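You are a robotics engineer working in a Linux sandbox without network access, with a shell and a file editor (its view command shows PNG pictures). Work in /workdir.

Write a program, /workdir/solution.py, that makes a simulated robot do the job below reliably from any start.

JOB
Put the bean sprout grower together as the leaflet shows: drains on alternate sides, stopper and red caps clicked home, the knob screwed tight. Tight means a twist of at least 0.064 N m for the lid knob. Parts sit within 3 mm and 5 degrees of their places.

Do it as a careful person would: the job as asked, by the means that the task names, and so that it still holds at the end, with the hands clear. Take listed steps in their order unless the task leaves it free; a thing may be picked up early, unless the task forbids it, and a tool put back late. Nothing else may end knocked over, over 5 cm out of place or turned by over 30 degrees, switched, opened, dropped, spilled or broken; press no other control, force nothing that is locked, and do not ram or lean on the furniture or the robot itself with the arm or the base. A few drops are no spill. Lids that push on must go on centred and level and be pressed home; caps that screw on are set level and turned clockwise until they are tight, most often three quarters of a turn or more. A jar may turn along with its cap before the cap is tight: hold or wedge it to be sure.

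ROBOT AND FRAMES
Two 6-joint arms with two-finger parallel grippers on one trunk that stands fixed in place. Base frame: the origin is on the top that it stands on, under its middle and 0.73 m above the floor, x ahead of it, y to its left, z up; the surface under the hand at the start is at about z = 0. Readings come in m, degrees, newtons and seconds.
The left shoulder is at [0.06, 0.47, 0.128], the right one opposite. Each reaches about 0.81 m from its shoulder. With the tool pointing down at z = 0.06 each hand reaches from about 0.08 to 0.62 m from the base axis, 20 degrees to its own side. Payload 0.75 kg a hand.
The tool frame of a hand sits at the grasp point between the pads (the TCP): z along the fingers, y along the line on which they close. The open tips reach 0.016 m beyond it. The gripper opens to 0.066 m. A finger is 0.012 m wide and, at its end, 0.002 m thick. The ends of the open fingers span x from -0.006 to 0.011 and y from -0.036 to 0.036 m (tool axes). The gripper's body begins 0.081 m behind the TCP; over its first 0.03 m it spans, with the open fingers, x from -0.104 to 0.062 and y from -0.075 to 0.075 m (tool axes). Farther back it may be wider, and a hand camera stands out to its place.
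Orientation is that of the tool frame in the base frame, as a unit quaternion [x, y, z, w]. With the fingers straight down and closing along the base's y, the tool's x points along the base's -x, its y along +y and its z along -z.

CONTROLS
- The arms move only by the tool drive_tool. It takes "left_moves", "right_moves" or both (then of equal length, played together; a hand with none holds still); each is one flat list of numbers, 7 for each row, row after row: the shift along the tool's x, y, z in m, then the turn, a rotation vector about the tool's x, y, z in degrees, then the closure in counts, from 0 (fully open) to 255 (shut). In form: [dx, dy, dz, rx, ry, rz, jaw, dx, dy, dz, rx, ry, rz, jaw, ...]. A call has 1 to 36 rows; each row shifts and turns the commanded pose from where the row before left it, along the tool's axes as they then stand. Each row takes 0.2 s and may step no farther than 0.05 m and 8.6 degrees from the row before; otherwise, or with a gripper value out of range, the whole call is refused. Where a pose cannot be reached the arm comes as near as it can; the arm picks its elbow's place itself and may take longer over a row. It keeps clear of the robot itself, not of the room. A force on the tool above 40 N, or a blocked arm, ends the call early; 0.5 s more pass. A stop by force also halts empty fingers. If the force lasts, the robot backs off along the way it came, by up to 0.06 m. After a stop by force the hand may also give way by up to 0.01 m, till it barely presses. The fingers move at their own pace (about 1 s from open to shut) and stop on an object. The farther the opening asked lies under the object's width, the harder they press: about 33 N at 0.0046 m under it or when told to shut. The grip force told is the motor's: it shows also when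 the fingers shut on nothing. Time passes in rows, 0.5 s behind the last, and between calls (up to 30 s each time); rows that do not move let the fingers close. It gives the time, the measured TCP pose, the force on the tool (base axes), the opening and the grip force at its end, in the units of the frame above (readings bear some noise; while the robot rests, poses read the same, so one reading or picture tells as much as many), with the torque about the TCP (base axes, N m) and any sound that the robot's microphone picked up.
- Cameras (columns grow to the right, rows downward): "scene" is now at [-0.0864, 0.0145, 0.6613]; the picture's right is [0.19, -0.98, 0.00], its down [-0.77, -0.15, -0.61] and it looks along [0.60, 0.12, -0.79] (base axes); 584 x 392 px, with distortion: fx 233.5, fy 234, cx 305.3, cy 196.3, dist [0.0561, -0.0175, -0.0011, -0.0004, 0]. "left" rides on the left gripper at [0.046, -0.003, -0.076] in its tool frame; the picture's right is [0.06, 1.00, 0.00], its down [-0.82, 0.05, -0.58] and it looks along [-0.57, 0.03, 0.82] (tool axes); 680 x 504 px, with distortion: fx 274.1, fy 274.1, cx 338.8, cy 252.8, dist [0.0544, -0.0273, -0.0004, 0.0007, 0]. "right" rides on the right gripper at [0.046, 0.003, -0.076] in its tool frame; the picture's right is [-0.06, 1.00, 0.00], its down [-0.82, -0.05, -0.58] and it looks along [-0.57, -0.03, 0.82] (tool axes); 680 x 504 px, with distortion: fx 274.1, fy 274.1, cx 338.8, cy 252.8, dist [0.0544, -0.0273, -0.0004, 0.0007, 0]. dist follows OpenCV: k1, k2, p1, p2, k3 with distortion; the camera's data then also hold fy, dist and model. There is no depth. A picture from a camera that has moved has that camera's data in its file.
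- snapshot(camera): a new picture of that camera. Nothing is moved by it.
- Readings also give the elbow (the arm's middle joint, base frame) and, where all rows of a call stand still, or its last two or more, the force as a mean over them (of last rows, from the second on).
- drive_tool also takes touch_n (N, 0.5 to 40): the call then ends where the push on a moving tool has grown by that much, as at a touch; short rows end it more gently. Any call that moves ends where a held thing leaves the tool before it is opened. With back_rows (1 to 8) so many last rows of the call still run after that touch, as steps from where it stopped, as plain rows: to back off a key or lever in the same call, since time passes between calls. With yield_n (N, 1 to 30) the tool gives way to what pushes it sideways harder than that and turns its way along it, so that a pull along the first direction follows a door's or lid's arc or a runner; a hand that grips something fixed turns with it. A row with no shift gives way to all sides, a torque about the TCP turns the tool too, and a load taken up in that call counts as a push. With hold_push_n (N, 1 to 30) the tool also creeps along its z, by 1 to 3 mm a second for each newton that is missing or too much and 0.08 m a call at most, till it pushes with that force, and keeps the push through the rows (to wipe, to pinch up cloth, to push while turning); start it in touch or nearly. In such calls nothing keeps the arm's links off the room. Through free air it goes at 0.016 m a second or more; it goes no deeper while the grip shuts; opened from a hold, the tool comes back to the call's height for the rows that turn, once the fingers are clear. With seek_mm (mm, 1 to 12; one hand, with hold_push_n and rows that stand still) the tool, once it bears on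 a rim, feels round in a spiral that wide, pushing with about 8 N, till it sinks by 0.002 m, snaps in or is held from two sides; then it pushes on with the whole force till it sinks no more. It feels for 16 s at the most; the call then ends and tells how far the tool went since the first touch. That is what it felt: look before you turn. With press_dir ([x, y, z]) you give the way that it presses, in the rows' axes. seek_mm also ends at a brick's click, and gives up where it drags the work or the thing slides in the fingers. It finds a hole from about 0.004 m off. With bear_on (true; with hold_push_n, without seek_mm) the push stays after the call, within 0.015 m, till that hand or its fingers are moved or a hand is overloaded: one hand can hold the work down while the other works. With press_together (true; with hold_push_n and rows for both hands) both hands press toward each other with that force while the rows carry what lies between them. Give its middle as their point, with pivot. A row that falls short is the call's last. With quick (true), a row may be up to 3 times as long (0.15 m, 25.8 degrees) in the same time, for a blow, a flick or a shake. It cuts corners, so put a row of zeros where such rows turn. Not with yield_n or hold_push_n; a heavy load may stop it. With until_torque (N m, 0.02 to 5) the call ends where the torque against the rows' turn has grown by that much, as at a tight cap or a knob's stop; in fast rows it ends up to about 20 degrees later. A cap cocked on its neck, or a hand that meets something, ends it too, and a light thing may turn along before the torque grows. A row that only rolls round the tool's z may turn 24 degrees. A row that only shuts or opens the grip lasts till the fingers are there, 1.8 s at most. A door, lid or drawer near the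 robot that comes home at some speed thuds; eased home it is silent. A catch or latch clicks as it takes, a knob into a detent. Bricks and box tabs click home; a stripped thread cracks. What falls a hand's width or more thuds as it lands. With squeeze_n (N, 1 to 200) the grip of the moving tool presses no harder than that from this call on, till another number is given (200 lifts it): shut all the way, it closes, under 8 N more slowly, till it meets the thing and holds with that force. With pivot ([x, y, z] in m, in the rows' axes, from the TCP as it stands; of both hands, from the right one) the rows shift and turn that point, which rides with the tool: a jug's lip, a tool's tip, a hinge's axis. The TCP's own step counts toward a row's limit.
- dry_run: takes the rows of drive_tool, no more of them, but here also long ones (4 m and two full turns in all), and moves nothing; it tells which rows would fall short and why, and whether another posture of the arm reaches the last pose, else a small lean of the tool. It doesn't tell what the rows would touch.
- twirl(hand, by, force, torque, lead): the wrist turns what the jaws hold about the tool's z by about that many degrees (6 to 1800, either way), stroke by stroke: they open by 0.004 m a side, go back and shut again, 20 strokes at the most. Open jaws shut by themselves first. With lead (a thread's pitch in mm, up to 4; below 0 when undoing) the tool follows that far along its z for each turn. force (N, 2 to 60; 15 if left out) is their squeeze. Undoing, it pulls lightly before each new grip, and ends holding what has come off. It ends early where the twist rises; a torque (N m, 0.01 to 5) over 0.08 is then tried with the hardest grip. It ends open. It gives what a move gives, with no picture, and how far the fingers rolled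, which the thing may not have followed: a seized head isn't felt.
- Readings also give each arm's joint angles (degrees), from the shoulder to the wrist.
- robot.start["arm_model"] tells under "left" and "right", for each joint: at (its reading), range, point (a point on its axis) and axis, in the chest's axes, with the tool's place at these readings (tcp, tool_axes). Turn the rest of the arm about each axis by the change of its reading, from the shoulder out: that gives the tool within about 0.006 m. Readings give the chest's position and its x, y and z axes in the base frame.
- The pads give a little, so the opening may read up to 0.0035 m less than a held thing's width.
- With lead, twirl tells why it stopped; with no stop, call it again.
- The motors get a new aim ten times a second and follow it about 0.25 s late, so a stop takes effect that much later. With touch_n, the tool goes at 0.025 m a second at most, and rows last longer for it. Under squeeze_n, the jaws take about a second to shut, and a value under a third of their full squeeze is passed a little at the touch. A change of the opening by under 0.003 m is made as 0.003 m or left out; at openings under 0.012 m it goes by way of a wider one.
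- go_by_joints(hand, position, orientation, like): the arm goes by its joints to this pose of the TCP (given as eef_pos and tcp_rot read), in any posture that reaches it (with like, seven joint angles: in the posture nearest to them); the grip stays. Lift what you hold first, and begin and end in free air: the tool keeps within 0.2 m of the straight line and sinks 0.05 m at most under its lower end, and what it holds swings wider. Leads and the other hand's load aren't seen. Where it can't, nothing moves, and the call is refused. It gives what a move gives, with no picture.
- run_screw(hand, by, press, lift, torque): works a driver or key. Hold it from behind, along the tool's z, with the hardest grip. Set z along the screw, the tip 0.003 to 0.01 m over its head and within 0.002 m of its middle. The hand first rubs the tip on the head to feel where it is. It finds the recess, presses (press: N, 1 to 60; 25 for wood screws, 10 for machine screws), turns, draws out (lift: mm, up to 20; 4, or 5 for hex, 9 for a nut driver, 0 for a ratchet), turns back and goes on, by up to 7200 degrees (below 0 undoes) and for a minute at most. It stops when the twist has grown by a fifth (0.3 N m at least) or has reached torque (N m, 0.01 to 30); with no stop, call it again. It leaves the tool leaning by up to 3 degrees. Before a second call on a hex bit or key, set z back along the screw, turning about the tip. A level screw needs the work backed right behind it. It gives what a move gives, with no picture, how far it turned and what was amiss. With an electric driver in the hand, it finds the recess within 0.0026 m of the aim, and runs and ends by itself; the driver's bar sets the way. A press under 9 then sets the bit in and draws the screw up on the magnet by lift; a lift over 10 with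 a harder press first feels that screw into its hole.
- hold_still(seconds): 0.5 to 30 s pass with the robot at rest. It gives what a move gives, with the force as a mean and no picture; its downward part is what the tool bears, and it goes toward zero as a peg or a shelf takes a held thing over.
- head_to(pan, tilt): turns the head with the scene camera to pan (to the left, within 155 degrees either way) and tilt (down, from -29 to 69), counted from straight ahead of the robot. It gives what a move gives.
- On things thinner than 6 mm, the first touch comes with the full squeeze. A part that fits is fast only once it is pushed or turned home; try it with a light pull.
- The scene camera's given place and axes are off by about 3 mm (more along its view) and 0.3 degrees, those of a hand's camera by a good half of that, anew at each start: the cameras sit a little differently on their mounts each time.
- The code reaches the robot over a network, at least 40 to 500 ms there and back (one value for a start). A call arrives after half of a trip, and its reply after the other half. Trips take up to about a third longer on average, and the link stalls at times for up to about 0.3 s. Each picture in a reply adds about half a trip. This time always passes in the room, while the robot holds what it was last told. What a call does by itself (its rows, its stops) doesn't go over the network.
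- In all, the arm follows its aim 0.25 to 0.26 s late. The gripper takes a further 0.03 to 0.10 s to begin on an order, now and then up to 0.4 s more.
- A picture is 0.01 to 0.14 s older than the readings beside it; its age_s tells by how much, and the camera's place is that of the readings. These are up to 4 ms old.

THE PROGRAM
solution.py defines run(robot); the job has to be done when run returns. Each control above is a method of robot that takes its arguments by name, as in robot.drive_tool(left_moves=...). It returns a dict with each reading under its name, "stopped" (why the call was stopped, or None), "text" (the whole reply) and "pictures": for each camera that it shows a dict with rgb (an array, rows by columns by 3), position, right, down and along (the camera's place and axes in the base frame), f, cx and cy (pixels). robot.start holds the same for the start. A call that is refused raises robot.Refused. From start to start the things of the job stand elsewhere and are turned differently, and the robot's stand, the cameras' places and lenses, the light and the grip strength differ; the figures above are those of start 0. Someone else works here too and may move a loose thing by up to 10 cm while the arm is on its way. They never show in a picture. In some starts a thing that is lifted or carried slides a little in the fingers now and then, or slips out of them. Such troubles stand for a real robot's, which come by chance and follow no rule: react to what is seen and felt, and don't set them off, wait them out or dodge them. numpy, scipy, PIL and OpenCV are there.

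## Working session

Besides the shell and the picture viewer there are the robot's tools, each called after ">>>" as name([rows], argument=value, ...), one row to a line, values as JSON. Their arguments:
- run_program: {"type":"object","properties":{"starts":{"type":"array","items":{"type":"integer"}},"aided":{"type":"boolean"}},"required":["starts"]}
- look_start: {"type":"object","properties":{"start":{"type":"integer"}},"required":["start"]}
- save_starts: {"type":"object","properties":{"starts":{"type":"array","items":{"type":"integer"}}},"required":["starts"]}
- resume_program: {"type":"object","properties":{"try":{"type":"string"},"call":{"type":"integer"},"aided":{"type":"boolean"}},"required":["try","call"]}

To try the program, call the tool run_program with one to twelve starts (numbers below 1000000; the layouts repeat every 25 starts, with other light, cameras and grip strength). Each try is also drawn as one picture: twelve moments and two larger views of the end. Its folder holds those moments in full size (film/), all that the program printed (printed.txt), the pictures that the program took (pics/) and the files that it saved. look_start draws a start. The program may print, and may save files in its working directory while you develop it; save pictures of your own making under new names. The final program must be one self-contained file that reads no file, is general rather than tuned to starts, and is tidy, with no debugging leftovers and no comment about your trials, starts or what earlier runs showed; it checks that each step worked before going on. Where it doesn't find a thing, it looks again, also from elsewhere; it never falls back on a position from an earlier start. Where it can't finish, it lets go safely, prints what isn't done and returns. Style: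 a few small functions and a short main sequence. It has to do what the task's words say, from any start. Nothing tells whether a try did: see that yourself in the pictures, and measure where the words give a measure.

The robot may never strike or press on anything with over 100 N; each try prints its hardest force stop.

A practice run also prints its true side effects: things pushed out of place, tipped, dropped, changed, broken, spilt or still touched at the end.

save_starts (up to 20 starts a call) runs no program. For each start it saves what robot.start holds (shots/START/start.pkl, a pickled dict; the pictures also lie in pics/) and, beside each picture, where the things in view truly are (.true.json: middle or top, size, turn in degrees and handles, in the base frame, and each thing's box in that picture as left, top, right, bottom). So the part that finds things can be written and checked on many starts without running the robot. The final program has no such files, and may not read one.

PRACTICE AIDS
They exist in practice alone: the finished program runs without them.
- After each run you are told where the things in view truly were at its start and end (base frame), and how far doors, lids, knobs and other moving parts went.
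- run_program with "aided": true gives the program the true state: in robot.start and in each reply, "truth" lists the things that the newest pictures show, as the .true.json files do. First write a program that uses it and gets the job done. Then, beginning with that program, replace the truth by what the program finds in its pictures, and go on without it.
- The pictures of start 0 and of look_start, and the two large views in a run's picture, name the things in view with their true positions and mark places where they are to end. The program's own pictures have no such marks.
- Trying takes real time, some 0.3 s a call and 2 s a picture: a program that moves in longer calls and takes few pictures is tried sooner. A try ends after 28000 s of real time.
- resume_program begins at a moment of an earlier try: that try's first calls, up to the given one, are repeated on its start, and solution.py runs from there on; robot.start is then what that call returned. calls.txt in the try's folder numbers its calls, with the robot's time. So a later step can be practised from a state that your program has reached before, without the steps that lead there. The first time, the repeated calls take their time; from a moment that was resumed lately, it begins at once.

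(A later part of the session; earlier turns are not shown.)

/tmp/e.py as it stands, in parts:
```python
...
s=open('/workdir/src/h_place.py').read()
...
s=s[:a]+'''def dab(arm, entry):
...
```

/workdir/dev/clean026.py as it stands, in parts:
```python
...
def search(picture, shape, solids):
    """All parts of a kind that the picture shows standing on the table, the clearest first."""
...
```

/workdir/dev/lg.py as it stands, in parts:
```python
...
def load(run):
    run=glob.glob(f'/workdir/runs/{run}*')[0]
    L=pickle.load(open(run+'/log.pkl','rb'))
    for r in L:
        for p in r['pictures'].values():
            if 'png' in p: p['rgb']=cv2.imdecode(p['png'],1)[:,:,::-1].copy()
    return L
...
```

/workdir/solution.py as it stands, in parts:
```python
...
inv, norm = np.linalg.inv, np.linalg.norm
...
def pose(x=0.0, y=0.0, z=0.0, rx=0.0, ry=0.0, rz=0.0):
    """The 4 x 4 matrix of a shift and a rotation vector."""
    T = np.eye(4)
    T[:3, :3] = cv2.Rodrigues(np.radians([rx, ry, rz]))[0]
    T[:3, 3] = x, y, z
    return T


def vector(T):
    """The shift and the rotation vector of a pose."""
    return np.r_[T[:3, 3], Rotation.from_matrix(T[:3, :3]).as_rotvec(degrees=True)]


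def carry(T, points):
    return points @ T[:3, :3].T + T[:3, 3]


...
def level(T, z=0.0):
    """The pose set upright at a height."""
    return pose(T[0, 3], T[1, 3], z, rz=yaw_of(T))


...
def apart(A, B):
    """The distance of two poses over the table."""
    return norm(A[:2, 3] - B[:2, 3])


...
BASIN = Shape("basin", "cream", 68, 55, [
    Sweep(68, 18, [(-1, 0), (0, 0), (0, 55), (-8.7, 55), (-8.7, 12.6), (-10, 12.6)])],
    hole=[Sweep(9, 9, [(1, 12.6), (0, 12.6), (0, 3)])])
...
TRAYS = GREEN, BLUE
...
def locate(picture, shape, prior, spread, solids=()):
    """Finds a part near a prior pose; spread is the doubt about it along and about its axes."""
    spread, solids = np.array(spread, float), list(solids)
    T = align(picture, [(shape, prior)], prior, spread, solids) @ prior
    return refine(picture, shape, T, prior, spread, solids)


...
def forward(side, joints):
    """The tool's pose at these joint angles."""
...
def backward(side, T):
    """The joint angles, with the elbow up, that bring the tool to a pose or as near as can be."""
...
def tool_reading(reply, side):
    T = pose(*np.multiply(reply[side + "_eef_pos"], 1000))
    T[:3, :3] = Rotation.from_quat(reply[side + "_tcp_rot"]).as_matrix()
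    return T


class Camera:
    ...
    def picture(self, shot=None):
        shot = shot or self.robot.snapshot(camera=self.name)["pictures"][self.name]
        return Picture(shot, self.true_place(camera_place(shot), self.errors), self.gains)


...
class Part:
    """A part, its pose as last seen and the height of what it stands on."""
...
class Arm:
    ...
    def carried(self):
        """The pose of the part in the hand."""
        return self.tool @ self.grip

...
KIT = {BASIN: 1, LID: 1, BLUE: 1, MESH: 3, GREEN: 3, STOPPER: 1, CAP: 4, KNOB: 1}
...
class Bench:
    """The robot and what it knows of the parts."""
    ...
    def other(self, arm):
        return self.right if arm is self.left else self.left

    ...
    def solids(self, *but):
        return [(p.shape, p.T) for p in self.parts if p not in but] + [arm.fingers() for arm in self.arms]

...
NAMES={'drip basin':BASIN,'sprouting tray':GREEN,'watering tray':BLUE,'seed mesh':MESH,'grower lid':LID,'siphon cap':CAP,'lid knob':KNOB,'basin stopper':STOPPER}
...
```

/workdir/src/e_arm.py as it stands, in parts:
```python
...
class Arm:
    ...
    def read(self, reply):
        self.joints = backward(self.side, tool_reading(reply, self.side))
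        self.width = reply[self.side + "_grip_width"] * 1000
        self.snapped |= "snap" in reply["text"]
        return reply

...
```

```bash
cd /workdir/dev; cat > rp.py <<'E'
import sys,pickle,glob,numpy as np,os
sys.path.insert(0,'/workdir'); os.chdir('/tmp')
from solution import *
class R: pass
def frames(d):
    """yields (bench,n,camera name,picture,record) for hand snapshots"""
    L=pickle.load(open(d+'/log.pkl','rb'))
    def dec(r):
        for p in r['pictures'].values(): p['rgb']=cv2.imdecode(p['png'],1)[:,:,::-1].copy()
        return r
    robot=R(); robot.start=dec(L[0]); b=Bench(robot); by={s.name:s for s in KIT}
    for i,r in enumerate(L):
        if r['call']!='snapshot' or not r.get('state',{}).get('stack'): continue
        st=r['state']; b.parts=[Part(by[n],T) for n,T in st['parts']]; b.stack=[b.parts[k] for k in st['stack']]
        for p,z,(_,T) in zip(b.parts,st['zs'],st['parts']): p.z,p.drain_known,p.home=z; p.T=T
        for c in(b.head,b.left.camera,b.right.camera): c.errors=st['errors'][c.name]
        for a in b.arms:
            a.joints,a.command,a.band,a.width=st['arms'][a.side]; a.opening,load=st['hands'][a.side]; a.load=load and load[2] is not None and b.parts[load[2]] or None; a.grip=load and load[1]
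        cam=r['kw']['camera']
        if cam=='scene': continue
        def pic(r=r,cam=cam):
            p=dict(r['pictures'][cam]); p['rgb']=cv2.imdecode(p['png'],1)[:,:,::-1].copy()
            return getattr(b,cam).camera.picture(p)
        yield b,i,cam,pic,r
if __name__=='__main__':
  for d in sorted(glob.glob('/workdir/runs/'+sys.argv[1])):
    print(d[-12:])
    for b,i,cam,pic,r in frames(d):
        w=getattr(b,cam); a=b.other(w)
        if a.load is None or a.load.shape.round or a.load.shape is BASIN: continue
        base=[p for p in b.stack if p.shape in (BASIN,*TRAYS)][-1]; p=pic(); a.load.T=a.carried
        off=apart(a.carried,base.T)
        if off>60:
            fs=[locate(p,a.load.shape,a.carried,np.multiply((3,3,3,2,2,2),k),b.solids(a.load)) for k in (1,3,6)]
            f=next((f for f in fs if f.share>0.55 and f.count>14),fs[-1])
            print('  aside',i,a.load.shape.name,'%.2f %d %.2f'%(f.share,f.count,f.score),vector(inv(a.carried)@f.T))
        else:
            f=locate(p,base.shape,level(base.T,base.z),(4,4,2,.7,.7,2),b.solids(base))
            print('  over ',i,a.load.shape.name,'on',base.shape.name,'z %.0f'%(a.carried[2,3]-base.z),'%.2f %d %.2f'%(f.share,f.count,f.score),vector(inv(base.T)@f.T)[:3])
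E
(python3 rp.py '031_start31[0-4]' > /tmp/rp1.txt &  python3 rp.py '031_start31[5-9]' > /tmp/rp2.txt; wait); cat /tmp/rp1.txt /tmp/rp2.txt > /tmp/rp.txt; grep -c . /tmp/rp.txt; echo aside; grep aside /tmp/rp.txt | cut -c1-110 | awk '{print}' | sed 's/  */ /g' | sort -k3,3 -s | head -100
```

```text
290
aside
 aside 312 blue tray 0.93 143 0.63 [ 1.08 -0.57 -0.7 -0.33 -0.21 -0.55]
 aside 300 blue tray 0.73 53 0.52 [ 0.5 0.63 2.07 0.01 -0.86 0.05]
 aside 307 blue tray 0.71 52 0.53 [-1.95 -2.44 -4.4 -2.03 -0.51 -0.85]
 aside 289 blue tray 0.93 70 0.61 [-3.99 0.01 -5.22 0.29 -0.16 -0.66]
 aside 293 blue tray 0.83 73 0.49 [-0.08 2.83 -2.46 1.15 -0.8 -0.09]
 aside 325 blue tray 0.81 76 0.43 [-0.92 -0.03 -0.95 1.26 -1.16 -0.09]
 aside 340 blue tray 0.84 65 0.48 [ 0.85 1.7 -1.26 0.59 -0.68 0.13]
 aside 467 blue tray 0.83 91 0.40 [ 0.47 3.16 -5.33 0.53 -1.33 -0.11]
 aside 313 blue tray 0.82 79 0.49 [-0.76 1.4 -2.14 0.16 0.39 -0.63]
 aside 85 green tray 0.84 92 0.38 [ 3.76 -0.45 1.47 -1.07 -0.31 -0.72]
 aside 157 green tray 0.95 104 0.34 [-0.3 0.8 -2.46 -0.71 -1.02 -0.94]
 aside 233 green tray 0.90 81 0.45 [ 0.48 0.32 -2.48 1.1 0.75 0.16]
 aside 76 green tray 0.75 45 0.31 [-0.9 -0.7 0.78 0.53 0.43 -0.45]
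 aside 136 green tray 0.92 98 0.21 [-2.98 3. -0.05 -0.09 -0.34 -0.18]
 aside 218 green tray 0.95 72 0.57 [ 4.35 -1.77 3.34 0.01 0.14 0.02]
 aside 74 green tray 0.77 44 0.28 [-0.47 -1.04 1.93 1.47 0.69 0.24]
 aside 160 green tray 0.93 99 0.34 [-2.8 -0.75 -0.13 0.44 -0.6 -0.31]
 aside 228 green tray 0.80 44 0.45 [ 3.83 -0.49 1.78 0.36 0.12 -0.31]
 aside 74 green tray 0.85 50 0.43 [ 1.73 1.98 -0.76 1.37 0.18 0.74]
 aside 150 green tray 0.95 106 0.36 [-4.97 -1.32 -6.2 0.89 -0.46 -0.06]
 aside 218 green tray 0.86 51 0.50 [ 4.42 0.39 -1.33 1.18 0.44 -0.46]
 aside 76 green tray 0.86 75 0.36 [ 1.97 -1.07 -1.79 -0.15 0.25 -0.16]
 aside 138 green tray 0.94 106 0.26 [-4.79 0.93 -4.68 -1.47 -0.24 -0.26]
 aside 214 green tray 0.88 83 0.49 [-0.41 -0.09 -1.2 -0.71 0.75 0.42]
 aside 90 green tray 0.80 47 0.46 [ 1.28 -3.86 3.08 0.02 0.53 1.02]
 aside 159 green tray 0.97 76 0.51 [-1.89 0.88 1.48 2.22 -1.11 -0.3 ]
 aside 236 green tray 0.71 67 0.35 [-2.3 0.88 0.27 1.04 1.64 -0.6 ]
 aside 123 green tray 0.83 40 0.37 [-1.1 -3.15 -2.22 2.09 1.55 1.41]
 aside 183 green tray 0.92 71 0.65 [-1.48 -2.9 2.57 1.84 2.1 2.12]
 aside 250 green tray 0.86 48 0.37 [-1.76 -2.01 -2.65 1.99 1.33 0.03]
 aside 90 green tray 0.79 48 0.40 [ 1.33 -0.99 -0.88 1.11 2.04 1.06]
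 aside 163 green tray 0.69 78 0.13 [ -7.89 -0.9 -17.54 1.74 8.08 2.23]
 aside 233 green tray 0.81 74 0.37 [-0.56 0.57 -3.91 1.06 -1.32 1.26]
 aside 237 green tray 0.83 124 0.49 [ 0.09 0.92 -5.31 1.19 -1.31 0.96]
 aside 266 green tray 0.73 104 0.43 [ 0.76 0.27 -3.37 0.22 -0.52 0.92]
 aside 373 green tray 0.92 70 0.55 [1.95 1.86 0.02 0.72 1.18 0.66]
 aside 84 green tray 0.84 75 0.39 [ 2.43 -0.16 -1.36 0.2 0.6 -0.4 ]
 aside 148 green tray 0.93 101 0.34 [-2.85 -0.14 -1.73 -0.29 -1.02 -0.25]
 aside 221 green tray 0.86 51 0.47 [ 3.45 -0.2 -1.4 0.89 0.09 -2.51]
 aside 375 lid 1.00 51 0.68 [ 1.33 2. 1.02 0.72 -0.26 0.89]
 aside 356 lid 1.00 63 0.53 [-0.97 3.54 -2.3 0.02 0.38 4.93]
 aside 364 lid 0.98 86 0.66 [-2.97 0.38 1.41 0.7 0.11 2.19]
 aside 345 lid 0.91 61 0.57 [-0.21 0.33 0.46 0.15 -0.79 0.3 ]
 aside 345 lid 0.93 90 0.62 [-1.23 1.37 0.63 -0.35 -1.28 0.82]
 aside 381 lid 0.92 92 0.61 [-0.95 0.48 0.19 -0.33 -1.04 -0.05]
 aside 391 lid 0.89 80 0.47 [ 1.33 2.28 -0.07 -0.11 -0.99 -0.88]
 aside 534 lid 0.90 80 0.56 [ 0.19 2.06 0.5 -1.27 -0.26 2.17]
 aside 360 lid 0.97 87 0.54 [ 2.78 -2.31 -0.8 0.33 0.1 -0.38]
 aside 110 mesh 0.82 86 0.53 [-1.92 1. 1.73 -1. 0.02 0.13]
 aside 183 mesh 0.93 110 0.69 [ 1.31 0.03 2.58 0.06 -0.21 0.04]
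 aside 257 mesh 0.93 89 0.72 [-1.14 1.22 1.76 -0.41 -0.06 0.02]
 aside 95 mesh 0.82 47 0.51 [ 0.32 -0.55 1.13 -0.25 0.18 -0.06]
 aside 161 mesh 0.91 42 0.70 [-2.65 -2.2 -1.97 -0.29 0.74 0.08]
 aside 239 mesh 0.67 60 0.29 [-0.44 -0.19 -0.38 -0.33 0.05 1.36]
 aside 98 mesh 0.95 54 0.58 [-1.6 -1.68 -2.76 0.02 -3.16 -1.09]
 aside 182 mesh 0.90 55 0.60 [ 0.5 1.95 -0.96 0.32 0.76 0.08]
 aside 255 mesh 0.64 59 0.28 [-1.52 -2.44 -0.39 0.13 -0.09 0.32]
 aside 98 mesh 0.72 71 0.39 [-3.96 0.29 2.47 -0.02 0.21 -0.9 ]
 aside 171 mesh 0.90 60 0.61 [-0.29 1.09 -5.37 0.68 1.63 -0.46]
 aside 241 mesh 0.85 91 0.52 [ -3.27 -21.13 -8.58 -2.22 10.4 -15.05]
 aside 95 mesh 0.80 47 0.49 [-0.46 -1.59 1.19 -0.32 0.16 0.3 ]
 aside 164 mesh 0.83 91 0.49 [ 0.2 -1.98 -0.51 0.35 -0.01 0.1 ]
 aside 236 mesh 0.62 66 0.25 [-1.59 1.13 0.5 -0.72 0.45 0.52]
 aside 111 mesh 0.74 34 0.43 [ 0.18 0.35 -1.1 -0.18 0.14 0.13]
 aside 184 mesh 0.67 68 0.31 [-0.65 -1.19 -1.21 0.42 0.24 0.87]
 aside 258 mesh 0.64 67 0.28 [-1.39 0.72 -1.5 -0.32 -0.02 0.99]
 aside 142 mesh 0.95 62 0.69 [ 0.25 1.92 4.9 -0.82 0.28 0.02]
 aside 205 mesh 0.68 68 0.31 [-0.33 -1.05 3.81 0.36 0.45 0.17]
 aside 282 mesh 0.76 72 0.41 [ 0.01 0.4 3.43 -0.72 -0.38 0.84]
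 aside 114 mesh 0.95 55 0.62 [-1.46 -1.98 1.7 -0.12 -0.22 0.22]
 aside 296 mesh 0.76 92 0.37 [ -6.25 26.18 -7.42 1.8 -8.18 -17.57]
 aside 401 mesh 0.59 44 0.24 [ 3.07 -0.83 -7.12 4.44 -1.25 -3.21]
 aside 105 mesh 0.97 56 0.67 [ 0.12 -0.92 1.2 -0.3 -0.25 0.15]
 aside 173 mesh 0.90 60 0.63 [ 0.52 0.11 0.74 0.02 -0.1 -0.24]
 aside 247 mesh 0.65 68 0.30 [-1.57 -0.12 0.37 0.64 0.01 0.56]
```

```bash
cd /workdir/dev; grep over /tmp/rp.txt | sed 's/  */ /g' | python3 -c "
import sys,re,collections,numpy as np
d=collections.defaultdict(list)
for l in sys.stdin:
    m=re.match(r' over (\d+) (.*) z (-?\d+) (\S+) (\d+) (\S+) \[(.*)\]',l); d[m[2]].append((float(m[4]),int(m[5]),float(m[6]),round(float(np.hypot(*map(float,m[7].split()[:2]))),1),int(m[3])))
for k,v in d.items(): print(k,len(v)); print('   ',sorted(v)[:14]); print('    med',np.median(v,0),'maxoff',max(x[3] for x in v))
"; grep -A14 start318 /tmp/rp.txt | tail -9| cut -c1-120; grep -n "mesh" /tmp/rp.txt | grep -B1 -A2 "241 mesh\|296 mesh" | cut -c1-120
```

```text
green tray on basin 24
    [(0.48, 60, 0.01, 6.8, 59), (0.71, 56, 0.03, 0.3, 50), (0.73, 66, 0.02, 0.3, 49), (0.75, 86, 0.02, 0.2, 58), (0.77, 99, 0.04, 0.8, 47), (0.79, 88, 0.02, 0.2, 54), (0.8, 101, 0.14, 0.3, 46), (0.81, 71, 0.02, 1.0, 49), (0.81, 84, 0.04, 0.2, 59), (0.82, 112, 0.05, 1.5, 59), (0.83, 91, 0.02, 0.6, 55), (0.83, 106, 0.18, 0.6, 48), (0.85, 102, 0.35, 0.6, 49), (0.88, 97, 0.34, 0.9, 58)]
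    med [ 0.84  92.     0.095  0.65  55.5  ] maxoff 6.8
mesh on green tray 60
    [(0.63, 86, 0.19, 0.2, 68), (0.64, 79, 0.1, 0.3, 66), (0.65, 80, 0.1, 0.1, 67), (0.66, 81, 0.16, 0.5, 64), (0.66, 87, 0.12, 0.8, 65), (0.66, 90, 0.21, 0.1, 68), (0.67, 86, 0.14, 0.4, 62), (0.68, 92, 0.15, 0.0, 65), (0.68, 94, 0.11, 0.4, 61), (0.69, 83, 0.18, 0.4, 65), (0.69, 91, 0.23, 0.0, 63), (0.69, 93, 0.23, 0.2, 64), (0.69, 94, 0.18, 0.1, 64), (0.69, 102, 0.17, 0.1, 63)]
    med [ 0.8  97.    0.22  0.3  63.5 ] maxoff 3.2
green tray on green tray 66
    [(0.45, 45, 0.02, 2.8, 48), (0.47, 49, 0.0, 7.1, 49), (0.47, 49, 0.0, 7.8, 49), (0.48, 29, 0.11, 3.7, 34), (0.56, 41, 0.04, 2.2, 38), (0.58, 59, 0.0, 0.9, 44), (0.58, 59, 0.03, 2.6, 44), (0.59, 41, 0.08, 5.0, 43), (0.6, 40, 0.02, 0.9, 37), (0.6, 61, 0.03, 1.5, 45), (0.62, 50, 0.13, 4.2, 48), (0.65, 51, 0.12, 3.2, 43), (0.66, 52, 0.06, 1.1, 50), (0.67, 41, 0.04, 1.3, 37)]
    med [ 0.855 61.     0.11   0.6   45.   ] maxoff 7.8
blue tray on green tray 28
    [(0.46, 32, 0.05, 1.4, 38), (0.48, 22, 0.05, 0.6, 37), (0.52, 22, 0.06, 0.2, 37), (0.62, 63, 0.08, 1.8, 50), (0.64, 47, 0.1, 0.7, 48), (0.65, 30, 0.09, 0.5, 37), (0.65, 52, 0.08, 0.7, 51), (0.66, 44, 0.02, 0.7, 50), (0.68, 19, 0.11, 0.1, 37), (0.68, 61, 0.11, 1.9, 49), (0.69, 34, 0.08, 1.2, 37), (0.73, 52, 0.06, 0.4, 51), (0.77, 46, 0.06, 0.7, 39), (0.77, 63, 0.14, 0.6, 57)]
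    med [ 0.785 49.5    0.09   0.6   49.5  ] maxoff 1.9
lid on blue tray 28
    [(0.8, 84, 0.37, 1.3, 50), (0.86, 72, 0.64, 0.3, 55), (0.86, 102, 0.49, 0.4, 53), (0.88, 70, 0.63, 0.3, 53), (0.88, 92, 0.42, 0.2, 48), (0.88, 103, 0.53, 0.4, 53), (0.89, 74, 0.71, 0.3, 56), (0.9, 74, 0.69, 0.3, 49), (0.93, 51, 0.56, 1.7, 36), (0.94, 73, 0.68, 1.2, 48), (0.94, 79, 0.75, 0.6, 55), (0.96, 49, 0.65, 0.6, 39), (0.96, 76, 0.59, 1.3, 54), (0.96, 78, 0.77, 0.5, 49)]
    med [ 0.96  74.5    0.635  0.55  48.5  ] maxoff 2.4
  over  116 mesh on green tray z 61 0.98 134 0.34 [-0.02 -0.06 -0.35]
  over  118 mesh on green tray z 61 0.96 131 0.32 [-0.06  0.08  0.  ]
  over  121 mesh on green tray z 59 0.98 133 0.31 [-0.03 -0.03 -0.08]
  aside 163 green tray 0.69 78 0.13 [ -7.89  -0.9  -17.54   1.74   8.08   2.23]
  over  165 green tray on green tray z 48 0.62 50 0.13 [-4.16  0.69  3.44]
  over  168 green tray on green tray z 49 0.47 49 0.00 [0.38 7.05 0.89]
  over  170 green tray on green tray z 49 0.47 49 0.00 [0.29 7.79 0.51]
  over  172 green tray on green tray z 34 0.48 29 0.11 [-3.66  0.19  1.02]
  aside 233 green tray 0.81 74 0.37 [-0.56  0.57 -3.91  1.06 -1.32  1.26]
52:  aside 239 mesh 0.67 60 0.29 [-0.44 -0.19 -0.38 -0.33  0.05  1.36]
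53:  over  241 mesh on green tray z 67 0.88 114 0.11 [ 0.16 -0.08  1.36]
54:  over  247 mesh on green tray z 65 0.92 103 0.31 [-0.57 -0.25 -1.41]
69:  aside 98 mesh 0.95 54 0.58 [-1.6  -1.68 -2.76  0.02 -3.16 -1.09]
--
111:  over  179 mesh on green tray z 65 0.75 97 0.15 [ 0.81 -0.18  1.27]
116:  aside 241 mesh 0.85 91 0.52 [ -3.27 -21.13  -8.58  -2.22  10.4  -15.05]
117:  over  243 mesh on green tray z 61 0.68 94 0.11 [-0.02  0.42  2.87]
118:  over  248 mesh on green tray z 62 0.67 86 0.14 [0.09 0.34 2.47]
--
227:  over  121 mesh on green tray z 59 0.98 133 0.31 [-0.03 -0.03 -0.08]
241:  aside 296 mesh 0.76 92 0.37 [ -6.25  26.18  -7.42   1.8   -8.18 -17.57]
242:  over  298 mesh on green tray z 66 0.64 79 0.10 [ 0.29 -0.14  0.23]
243:  over  304 mesh on green tray z 67 0.65 80 0.10 [ 0.14 -0.02 -0.04]
```

```bash
cd /workdir/dev; cat > slides.py <<'E'
import sys,pickle,glob,numpy as np,os
sys.path.insert(0,'/workdir'); os.chdir('/tmp')
from solution import *
for d in sorted(sum((glob.glob('/workdir/runs/'+a) for a in sys.argv[1:]),[])):
    if not os.path.exists(d+'/log.pkl'): continue
    L=pickle.load(open(d+'/log.pkl','rb')); last={}; out=[]
    for i,r in enumerate(L[:-1]):
        st=L[i+1].get('state')
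        if not st or 'truth' not in r or 'hands' not in r.get('state',{}): continue
        for side in ('left','right'):
            load=r['state']['hands'][side][1]
            if not load or side+'_eef_pos' not in r or r['state']['hands'][side][0]>0: last.pop(side,None); continue
            e=r['state']['errors'][side]; T=pose(*e[6:9])@forward(side,backward(side,tool_reading(r,side))+e[:6])
            sh={s.name:s for s in KIT}[load[0]]
            if side not in last: last[side]=[load[1],np.zeros(3),i]
            c=carry(T@last[side][0],np.array([0,0,sh.height/2]))
            ts=[t for t in r['truth'] if NAMES.get(t['name']) is sh]
            if not ts: continue
            t=min(ts,key=lambda t:norm(np.array(t['centre'])*1e3-c)); m=np.array(t['centre'])*1e3-c
            if i==last[side][2]: last[side][1]=m
            if norm(m-last[side][1])>7 and abs(m[2]-last[side][1][2])>4.5: out.append(f"{i}(+{i-last[side][2]}) {load[0]} {(m-last[side][1]).round().astype(int)} t{t['tilt']:.0f} w{r[side+'_grip_width']*1e3:.1f}")
            last[side][1]=m
    print(d[-12:],'; '.join(out[:6]))
E
python3 slides.py '02[2-57]_*' '031_*' | cut -c1-260 | awk 'NF>1'
```

```text
023_start100 440(+3) knob [-1  3 21] t0 w23.8
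023_start103 478(+3) knob [-4  0 12] t0 w24.1
023_start105 163(+1) mesh [ 1  4 -6] t13 w4.8; 413(+3) knob [ 0 -2 17] t0 w24.6
023_start107 459(+3) knob [-1  5  8] t0 w27.0
023_start111 139(+1) green tray [  1   2 -10] t1 w2.2
023_start113 127(+1) green tray [ -1  -1 -13] t4 w2.2; 546(+3) knob [ 8 -2 16] t1 w26.0
023_start117 455(+4) knob [ 1  0 16] t0 w24.1
024_start208 130(+1) green tray [ 1 -1 -9] t1 w2.2
027_start304 167(+2) mesh [-1  0 -8] t11 w5.0
031_start313 305(+1) blue tray [-3  3 -7] t2 w2.2
031_start314 287(+1) blue tray [ 1 -2 -7] t2 w2.1
031_start318 242(+2) green tray [ 0 -5 13] t0 w10.2; 244(+4) green tray [ -6   5 -20] t4 w2.2
```

```bash
cd /workdir/dev; cat > rp2.py <<'E'
from rp import *
for d in sorted(glob.glob('/workdir/runs/'+sys.argv[1])):
    print(d[-12:],end=' ')
    for b,i,cam,pic,r in frames(d):
        w=getattr(b,cam); a=b.other(w)
        if a.load is None or a.load.shape.round or a.load.shape is BASIN: continue
        base=b.stack[0]; a.load.T=a.carried
        if apart(a.carried,base.T)<60:
            p=pic(); f=locate(p,BASIN,level(base.T,0),(4,4,2,.7,.7,2),b.solids(base))
            print('%d%s:%.2f/%d/%.0f'%(i,a.load.shape.name[0],f.share,f.count,apart(f.T,base.T)),end=' ')
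    print()
E
cd /workdir/dev; (PYTHONPATH=/workdir/dev python3 rp2.py '031_start31[0-4]' > /tmp/rp1.txt &  PYTHONPATH=/workdir/dev python3 rp2.py '031_start31[5-9]' > /tmp/rp2.txt; wait); cat /tmp/rp1.txt /tmp/rp2.txt; head -20 hb.py
```

```text
from vis import *
import pickle,sys
by={s.name:s for s in KIT}
C=pickle.load(open('hand.pkl','rb'))
def get(c):
    shot=dict(c['shot']); shot['rgb']=cv2.imdecode(shot['rgb'],1)
    return Picture(shot,c['place'],c['gains']),by[c['shape']],[(by[n] if isinstance(n,str) else Fingers(n),T) for n,T in c['solids']]
def err(c,T):
    s=by[c['shape']]; B,tb,bn=c['base']
    return (carry(T,np.array([0,0,s.height/2]))-carry(B,np.array([0,0,by[bn].height/2])))-(c['true'][0]-tb[0])
def one(k):
    c=C[k]; pic,s,sol=get(c); f=locate(pic,s,c['prior'],(3,3,3,2,2,2),sol)
    v=carry(inv(f.T),pic.place[:3,3]); return np.r_[err(c,f.T),f.share,f.count,wrap(np.degrees(np.arctan2(v[1],v[0])),90)]
if __name__=='__main__':
    import multiprocessing as mp
    cv2.setNumThreads(1); t=time.time()
    R=np.array(mp.Pool(2).map(one,range(len(C)))); print('time',(time.time()-t)*2/len(C)); np.save('hb.npy',R)
    for n in('green tray','blue tray','lid','mesh'):
        m=np.array([c['shape']==n for c in C]); e=norm(R[m,:2],axis=1)
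        print(n,m.sum(),'xy pct',np.percentile(e,[50,75,90,97,100]),'z',np.percentile(R[m,2],[3,25,50,75,97]),'share',np.percentile(R[m,3],[0,10,50]),'n>2.2',(e>2.2).sum())Traceback (most recent call last):
  File "/workdir/dev/rp2.py", line 1, in <module>
    from rp import *
  File "/workdir/dev/rp.py", line 3, in <module>
    from solution import *
  File "/workdir/solution.py", line 5, in <module>
    import cv2
ModuleNotFoundError: No module named 'cv2'
Traceback (most recent call last):
  File "/workdir/dev/rp2.py", line 1, in <module>
    from rp import *
  File "/workdir/dev/rp.py", line 3, in <module>
    from solution import *
  File "/workdir/solution.py", line 5, in <module>
    import cv2
ModuleNotFoundError: No module named 'cv2'
```

```bash
cd /workdir/dev; (python3 rp2.py '031_start31[0-4]' > /tmp/rp1.txt &  python3 rp2.py '031_start31[5-9]' > /tmp/rp2.txt; wait); cat /tmp/rp1.txt /tmp/rp2.txt
```

```text
031_start310 87g:0.75/86/0 93g:0.79/88/0 95g:0.73/66/0 112m:0.79/72/0 116m:0.80/74/0 119m:0.83/76/0 159g:0.86/72/1 162g:0.85/71/1 165g:0.86/72/1 167g:0.87/73/1 185m:0.95/63/1 190m:0.97/63/1 235g:0.98/50/1 240g:0.87/46/1 242g:0.98/50/1 259m:0.96/54/2 261m:0.98/54/1 314b:0.46/16/5 317b:0.51/18/5 319b:0.49/17/5 377l:0.96/67/4 382l:0.96/68/4 384l:0.96/68/4 
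031_start312 78g:0.91/131/1 80g:0.99/93/0 97m:0.90/81/0 99m:0.90/81/0 138g:0.89/75/1 142g:0.92/76/1 144g:0.93/77/2 163m:1.00/84/2 169m:1.00/84/2 173m:1.00/84/2 220g:0.97/38/1 222g:0.97/37/1 224g:0.97/37/1 241m:1.00/31/1 247m:1.00/31/1 302b:0.98/44/1 305b:0.93/42/1 307b:1.00/45/1 309b:1.00/45/1 358l:0.98/46/1 361l:0.96/65/1 363l:1.00/47/1 
031_start313 76g:0.98/106/0 81g:0.95/120/1 83g:0.99/88/1 100m:0.93/88/1 102m:0.91/86/0 107m:0.89/85/0 162g:0.89/74/0 164g:0.87/73/0 166g:0.93/78/0 184m:0.94/79/2 186m:0.93/78/2 230g:1.00/62/0 234g:1.00/61/0 237g:1.00/61/0 240g:1.00/60/0 257m:0.94/32/2 261m:0.97/32/2 265m:0.97/32/2 309b:1.00/45/1 315b:0.96/43/2 317b:0.98/43/1 366l:1.00/55/2 372l:1.00/55/2 374l:0.96/54/2 
031_start314 76g:0.98/107/1 81g:1.00/109/1 83g:0.83/106/1 100m:0.89/51/1 104m:0.91/52/1 152g:0.90/76/0 154g:0.84/70/0 156g:0.88/73/0 173m:0.92/77/1 179m:0.95/80/1 220g:0.98/60/1 224g:0.98/60/1 226g:1.00/61/1 243m:0.96/54/1 248m:0.95/53/1 291b:0.95/42/1 297b:0.95/42/1 300b:1.00/44/1 302b:1.00/44/1 347l:1.00/20/0 349l:1.00/12/1 351l:1.00/20/2 
031_start315 78g:0.81/84/0 80g:0.71/56/0 97m:0.93/86/0 99m:0.92/85/0 140g:0.90/75/1 145g:0.87/72/1 147g:0.86/71/1 149g:0.82/68/1 166m:0.98/54/0 170m:0.98/54/1 216g:1.00/32/0 218g:0.97/31/0 220g:0.97/30/0 238m:0.98/49/0 244m:0.96/47/0 246m:0.96/47/0 295b:0.97/34/1 298b:0.97/34/1 300b:0.97/33/1 347l:0.99/68/3 353l:1.00/70/3 355l:0.99/69/3 357l:0.97/68/3 
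031_start316 92g:0.88/97/1 94g:0.96/81/1 96g:0.85/102/1 113m:0.96/86/1 117m:0.92/86/1 161g:0.79/46/1 167g:0.76/41/1 169g:0.76/41/1 186m:0.96/64/1 188m:0.97/65/2 238g:0.98/53/1 241g:0.98/51/1 243g:0.98/51/1 260m:1.00/50/1 265m:1.00/49/2 269m:1.00/49/1 327b:1.00/34/1 329b:1.00/34/1 331b:0.97/33/0 383l:1.00/30/2 388l:1.00/28/2 390l:1.00/28/2 
031_start317 125g:0.82/112/2 127g:0.77/99/1 144m:0.89/80/0 147m:0.92/80/0 185g:0.96/50/1 189g:0.96/51/1 191g:0.98/50/1 207m:0.95/62/2 252g:0.85/40/1 254g:0.91/43/1 260g:0.89/42/1 267g:0.87/40/1 284m:0.99/74/1 289m:0.99/74/1 342b:1.00/42/2 344b:0.95/41/2 393l:0.98/64/4 397l:0.98/63/3 399l:1.00/64/3 
031_start318 92g:0.99/78/1 97g:0.99/81/1 99g:0.80/101/0 116m:0.91/82/1 118m:0.91/82/1 121m:0.96/85/1 165g:0.58/66/7 168g:0.44/39/5 170g:0.49/43/4 172g:0.51/44/4 239g:0.95/54/0 268g:0.98/82/1 274g:0.99/83/1 279g:1.00/84/1 281g:1.00/84/1 298m:0.73/57/0 304m:0.72/58/0 375g:1.00/50/1 379g:0.98/49/1 385g:1.00/49/1 387g:0.98/48/1 403m:0.96/81/1 407m:0.96/81/1 411m:0.94/80/1 469b:0.00/0/0 475b:0.00/0/0 477b:0.00/0/0 536l:1.00/38/1 538l:1.00/38/1 540l:1.00/38/1 
031_start319 86g:0.48/60/7 88g:0.83/91/1 90g:0.81/71/1 107m:0.89/84/1 110m:0.92/86/1 150g:0.96/81/1 156g:0.94/79/2 158g:0.95/80/2 175m:0.96/81/0 223g:0.91/59/2 227g:0.95/60/1 230g:0.95/61/2 232g:0.94/59/2 249m:0.98/103/2 254m:0.97/102/2 315b:1.00/33/2 317b:1.00/33/2 319b:1.00/33/2 362l:0.98/40/1 366l:0.98/41/1 368l:1.00/42/1 
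```

```bash
cd /workdir/dev; cat > rp3.py <<'E'
from rp import *
import time
for d,ns in (('031_start318',(165,168,170,469,298,217,218,177,178)),('031_start319',(86,)),('031_start310',(314,))):
    for b,i,cam,pic,r in frames('/workdir/runs/'+d):
        if i not in ns: continue
        w=getattr(b,cam); a=b.other(w); p=pic()
        if a.load: a.load.T=a.carried
        for base in (b.stack[0],[p for p in b.stack if p.shape in (BASIN,*TRAYS)][-1]):
            before=level(base.T,base.z); t=time.time()
            fits=[locate(p, base.shape, pose(x, y) @ before, (18, 18, 2, 0.7, 0.7, 6), b.solids(*b.stack)) for x in range(-100, 101, 40) for y in range(-100, 101, 40)]
            f=max(fits,key=lambda f:f.share*f.count); print(d,i,base.shape.name,'%.2f %d %.2f'%(f.share,f.count,f.score),(f.T-before)[:3,3],'%.1fs'%(time.time()-t))
            if base is b.stack[0]: cv2.imwrite(f'/tmp/im{i}.png',p.shot['rgb'][:,:,::-1])
E
python3 rp3.py; python3 -c "
import cv2,numpy as np
cv2.imwrite('/workdir/pics/a.png',np.hstack([cv2.imread('/tmp/im%d.png'%i) for i in (165,86)]))"
```

```text
031_start318 165 basin 0.47 71 0.00 [  5.57 -16.06   1.21] 3.7s
031_start318 165 green tray 0.76 62 0.28 [   9.05 -115.      0.98] 3.3s
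031_start318 168 basin 0.65 55 0.04 [-16.44 -99.56  -5.04] 3.5s
031_start318 168 green tray 0.57 46 0.01 [-1.02 -0.45  0.45] 3.2s
031_start318 170 basin 0.63 52 0.03 [-16.46 -99.66  -5.14] 3.6s
031_start318 170 green tray 0.60 52 0.02 [ 0.96 -0.46  0.27] 3.2s
031_start318 298 basin 0.60 91 -0.00 [ -4.26 127.81  -1.15] 4.6s
031_start318 298 green tray 0.64 79 0.10 [0.09 0.24 0.46] 4.0s
031_start318 469 basin 0.74 35 0.02 [  5.59 101.98   0.11] 3.5s
031_start318 469 green tray 0.96 78 0.12 [ 0.72  0.32 -3.42] 3.3s
031_start319 86 basin 0.85 105 0.02 [ 0.08  0.26 -0.41] 3.2s
031_start319 86 basin 0.85 105 0.02 [ 0.08  0.26 -0.41] 3.9s
031_start310 314 basin 0.88 57 0.01 [-94.56  39.22   0.48] 3.0s
031_start310 314 green tray 0.70 80 0.06 [ 0.13 -0.84 -1.06] 2.7s
```

View /workdir/pics/a.png

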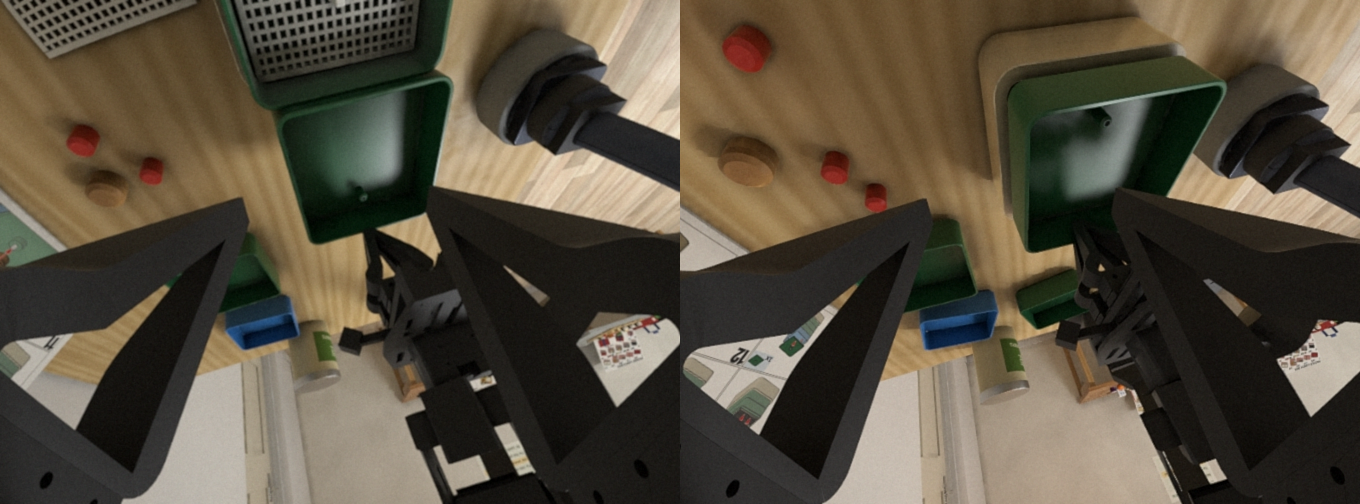

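```bash
cd /workdir/runs; python3 - <<'E'
import glob,re,collections,numpy as np
D=collections.defaultdict(list)
for f in sorted(glob.glob('02[3-57]_*/notes.txt')+glob.glob('031_*/notes.txt')):
    L=open(f).read().split('\n'); cur=None; closed=False; k=0
    for i,l in enumerate(L):
        if l.startswith('====='): cur=' '.join(l.split()[1:-1]); closed=False; k=0
        if 'closed' in l: closed=True; k=0
        if 'TROUBLE' in l: closed=False
        m=re.match(r'  find (.*?) \[(.*)\] share (\S+) count (\d+) score (\S+)',l)
        if m and closed and cur:
            small=cur in('cap','stopper','knob')
            if small and m[1]!=cur: k+=1; D['own%d %s'%(min(k,2),m[1])].append((float(m[3]),int(m[4]),f[:12]))
            if not small and k==0: k=1; D['watcher for %s: %s'%(cur,m[1])].append((float(m[3]),int(m[4]),f[:12]))
for k,v in sorted(D.items()): print(k,len(v),[(a,b) for a,b,c in sorted(v)[:7]],'med',np.median([x[0] for x in v]))
E
```

```text
own1 basin 52 [(0.1, 12), (0.12, 15), (0.16, 18), (0.16, 20), (0.77, 91), (0.77, 95), (0.79, 104)] med 0.905
own1 blue tray 40 [(0.58, 61), (0.77, 61), (0.79, 63), (0.8, 88), (0.83, 73), (0.83, 87), (0.86, 95)] med 0.92
own1 green tray 154 [(0.13, 16), (0.13, 16), (0.14, 15), (0.2, 24), (0.22, 28), (0.28, 40), (0.29, 34)] med 0.82
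own1 lid 48 [(0.0, 0), (0.0, 0), (0.02, 1), (0.11, 6), (0.22, 11), (0.29, 18), (0.35, 24)] med 1.0
own2 basin 54 [(0.43, 44), (0.5, 64), (0.52, 43), (0.53, 48), (0.53, 64), (0.53, 65), (0.53, 71)] med 0.61
own2 blue tray 44 [(0.62, 60), (0.71, 42), (0.74, 40), (0.74, 49), (0.74, 56), (0.79, 54), (0.81, 51)] med 0.935
own2 green tray 155 [(0.37, 34), (0.39, 47), (0.42, 50), (0.43, 49), (0.43, 50), (0.43, 51), (0.44, 52)] med 0.8
own2 lid 45 [(0.32, 22), (0.76, 44), (0.77, 41), (0.79, 41), (0.81, 43), (0.81, 48), (0.92, 44)] med 1.0
watcher for blue tray: green tray 51 [(0.34, 52), (0.38, 56), (0.38, 58), (0.41, 71), (0.42, 61), (0.45, 78), (0.72, 91)] med 0.84
watcher for green tray: basin 47 [(0.75, 158), (0.81, 173), (0.81, 181), (0.81, 209), (0.81, 215), (0.82, 220), (0.84, 175)] med 0.92
watcher for green tray: green tray 98 [(0.39, 63), (0.55, 66), (0.59, 74), (0.6, 71), (0.6, 73), (0.64, 72), (0.65, 69)] med 0.925
watcher for lid: blue tray 40 [(0.92, 162), (0.97, 145), (0.97, 150), (0.97, 171), (0.99, 116), (0.99, 141), (0.99, 142)] med 1.0
watcher for mesh: green tray 142 [(0.55, 58), (0.55, 61), (0.58, 64), (0.58, 68), (0.59, 64), (0.59, 65), (0.59, 74)] med 0.86
```

```bash
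cd /workdir/runs; grep -H "stack search" 02[3-57]_*/notes.txt 031_*/notes.txt | sed 's/notes.txt: *stack search//; s/  */ /g' | awk '{print}' | cut -c1-110 | sed -E 's/(0\.[0-9]{2})[0-9]{5,}/\1/' | head -70
```

```text
024_start207/ [ 17.35 -13.18 -0.68 -0.7 -0.91 -0.22] 0.43 53
024_start207/ [16.12 -8.51 0.06 -0.35 0.39 0.26] 0.41 56
024_start207/ [15.71 -8.75 -0.79 -0.35 0.03 0.25] 0.44 55
024_start207/ [-2.26 0.79 -2.84 1.39 1.88 -0.41] 0.45 80
024_start207/ [-1.44 0.59 -1.81 0.49 0.42 -0.11] 0.51 90
024_start207/ [-5.98 -1.72 0.44 -0.2 -0.25 0.2 ] 0.40 59
024_start207/ [27.21 -8.56 -0.1 0.42 0.14 0.19] 0.48 89
024_start207/ [ 14.47 -21.82 -0.23 -0.08 -0.05 0.4 ] 0.4 70
024_start207/ [ 0.4 -0.35 -0.37 1.03 0.2 -0.66] 0.47 82
024_start207/ [32.58 -5.83 1.54 -0.25 0.22 0.22] 0.32 67
024_start207/ [26.39 -7.65 -0.17 0.42 -0.48 0.26] 0.38 88
024_start207/ [138.07 17.56 0.85 0.04 0.15 -0.04] 0.56 41
024_start207/ [15.95 -7.56 0.71 -0.77 0.26 0.13] 0.35 55
024_start207/ [40.35 -8.46 2.07 0.19 0.18 0.08] 0.38 73
024_start207/ [24.77 -8.21 0.67 0.65 -0.16 0.01] 0.46 88
024_start207/ [-1.15 -0.93 -2.59 -0.09 1.37 0.4 ] 0.42 65
024_start207/ [-1. -0.93 -2.33 -0.51 0.11 0.13] 0.41 70
024_start207/ [-0.62 0.52 -1.11 0.89 -0.16 -0.2 ] 0.45 80
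024_start207/ [29.76 8.82 0.57 0.58 0.77 -0.24] 0.5 97
024_start207/ [40.45 4.01 0.52 0.04 0.11 -0.24] 0.44 58
024_start207/ [-0.26 -0.15 -1. 1.17 0.55 -0.35] 0.4375 77
024_start207/ [-75.36 68.71 -0.53 1.03 0.05 -2.95] 0.34 52
024_start208/ [ -10.3 -157.03 1.9 -0.4 0.33 -2.36] 0.20 30
024_start208/ [ -42.56 -149.57 1.83 -0.35 -0.09 -21.33] 0.28 32
024_start208/ [-129.1 69.41 -0.34 0.24 -0.45 4.89] 0.25 45
025_start232/ [-24.4 -51.63 -0.46 0.42 0.08 -1.4 ] 0.94 237
031_start318/ [111.74 -1.44 -1.5 0.05 0.15 -0.02] 0.90 96
```

```bash
cd /workdir/runs; python3 - <<'E'
import glob,re,collections,numpy as np
D=collections.defaultdict(list)
for f in sorted(glob.glob('027_*/notes.txt')+glob.glob('031_*/notes.txt')):
    cur=None; g=[]
    for l in list(open(f))+['===== x 0']:
        if l.startswith('====='):
            if g: D[cur].append((min(g),len(g),f[:12],side,g[:6]))
            cur=' '.join(l.split()[1:-1]); g=[]
        if l.startswith('plan'): side=l.split()[2]
        m=re.search(r'aim .* gap (\S+)',l)
        if m: g.append(float(m[1]))
for k,v in D.items():
    print(k,len(v),'min gap pct',np.percentile([x[0] for x in v],[10,25,50,90]),'aims',np.percentile([x[1] for x in v],[50,90]))
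    for x in sorted(v)[:4]: print('     ',x)
E
```

```text
stopper 16 min gap pct [3.85  4.175 5.75  8.35 ] aims [5. 7.]
      (2.3, 7, '031_start316', 'left', [6.2, 3.6, 2.3, 3.4, 3.5, 4.0])
      (3.8, 5, '027_start310', 'left', [7.4, 4.7, 4.3, 4.1, 3.8])
      (3.9, 3, '031_start318', 'left', [6.1, 3.9, 4.2])
      (4.1, 5, '031_start313', 'left', [8.1, 7.6, 7.3, 5.6, 4.1])
green tray 44 min gap pct [-2.47  -0.125  1.35   6.04 ] aims [5.  9.7]
      (-28.9, 17, '031_start318', 'left', [-28.9, 4.5, 5.9, 6.5, 5.9, -0.2])
      (-4.6, 10, '027_start300', 'left', [-4.1, -4.2, -4.4, -4.5, -4.6, -4.1])
      (-3.3, 4, '031_start321', 'left', [1.0, -1.5, -3.0, -3.3])
      (-3.0, 2, '031_start314', 'left', [-0.2, -3.0])
mesh 44 min gap pct [0.12 2.2  4.2  7.02] aims [4. 8.]
      (-7.4, 3, '027_start304', 'right', [-7.4, 4.0, 3.9])
      (-5.8, 3, '027_start300', 'right', [-3.4, -5.7, -5.8])
      (-4.1, 2, '031_start321', 'right', [2.1, -4.1])
      (-2.6, 5, '031_start314', 'right', [-1.1, -2.6, 6.5, 6.5, 6.4])
cap 64 min gap pct [3.49  4.675 6.35  8.07 ] aims [3.5 7. ]
      (2.5, 3, '031_start313', 'right', [2.8, 2.5, 12.0])
      (2.5, 6, '031_start319', 'right', [4.1, 2.5, 5.0, 5.4, 5.7, 6.0])
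      (2.8, 5, '031_start312', 'left', [6.5, 5.7, 2.9, 2.9, 2.8])
      (2.9, 4, '031_start318', 'left', [2.9, 3.6, 3.4, 4.0])
blue tray 15 min gap pct [-0.92  0.45  3.1   8.38] aims [5. 8.]
      (-1.6, 5, '031_start313', 'left', [-1.6, 5.6, 6.1, 6.0, 5.9])
      (-1.4, 10, '027_start307', 'left', [0.7, -1.2, -1.4, -1.3, -1.3, -1.0])
      (-0.2, 5, '031_start318', 'left', [-0.2, 7.0, 12.1, 11.9, 13.0])
      (0.4, 8, '031_start314', 'left', [0.4, 8.9, 11.5, 11.9, 12.3, 12.2])
lid 15 min gap pct [3.08 3.95 5.3  9.26] aims [4. 7.]
      (0.7, 4, '027_start307', 'right', [0.8, 0.7, 0.7, 0.9])
      (2.6, 2, '031_start318', 'right', [2.6, 4.3])
      (3.8, 2, '031_start314', 'right', [3.8, 3.9])
      (3.8, 4, '031_start319', 'right', [3.8, 3.8, 4.1, 3.8])
knob 16 min gap pct [1.25 3.55 5.05 7.9 ] aims [5.  7.5]
      (-8.3, 5, '031_start320', 'right', [-0.2, -7.4, -7.7, -7.7, -8.3])
      (-0.8, 5, '027_start307', 'right', [4.9, 2.6, -0.2, -0.6, -0.8])
      (3.3, 3, '031_start321', 'right', [3.5, 3.3, 3.3])
      (3.4, 1, '031_start312', 'right', [3.4])
```

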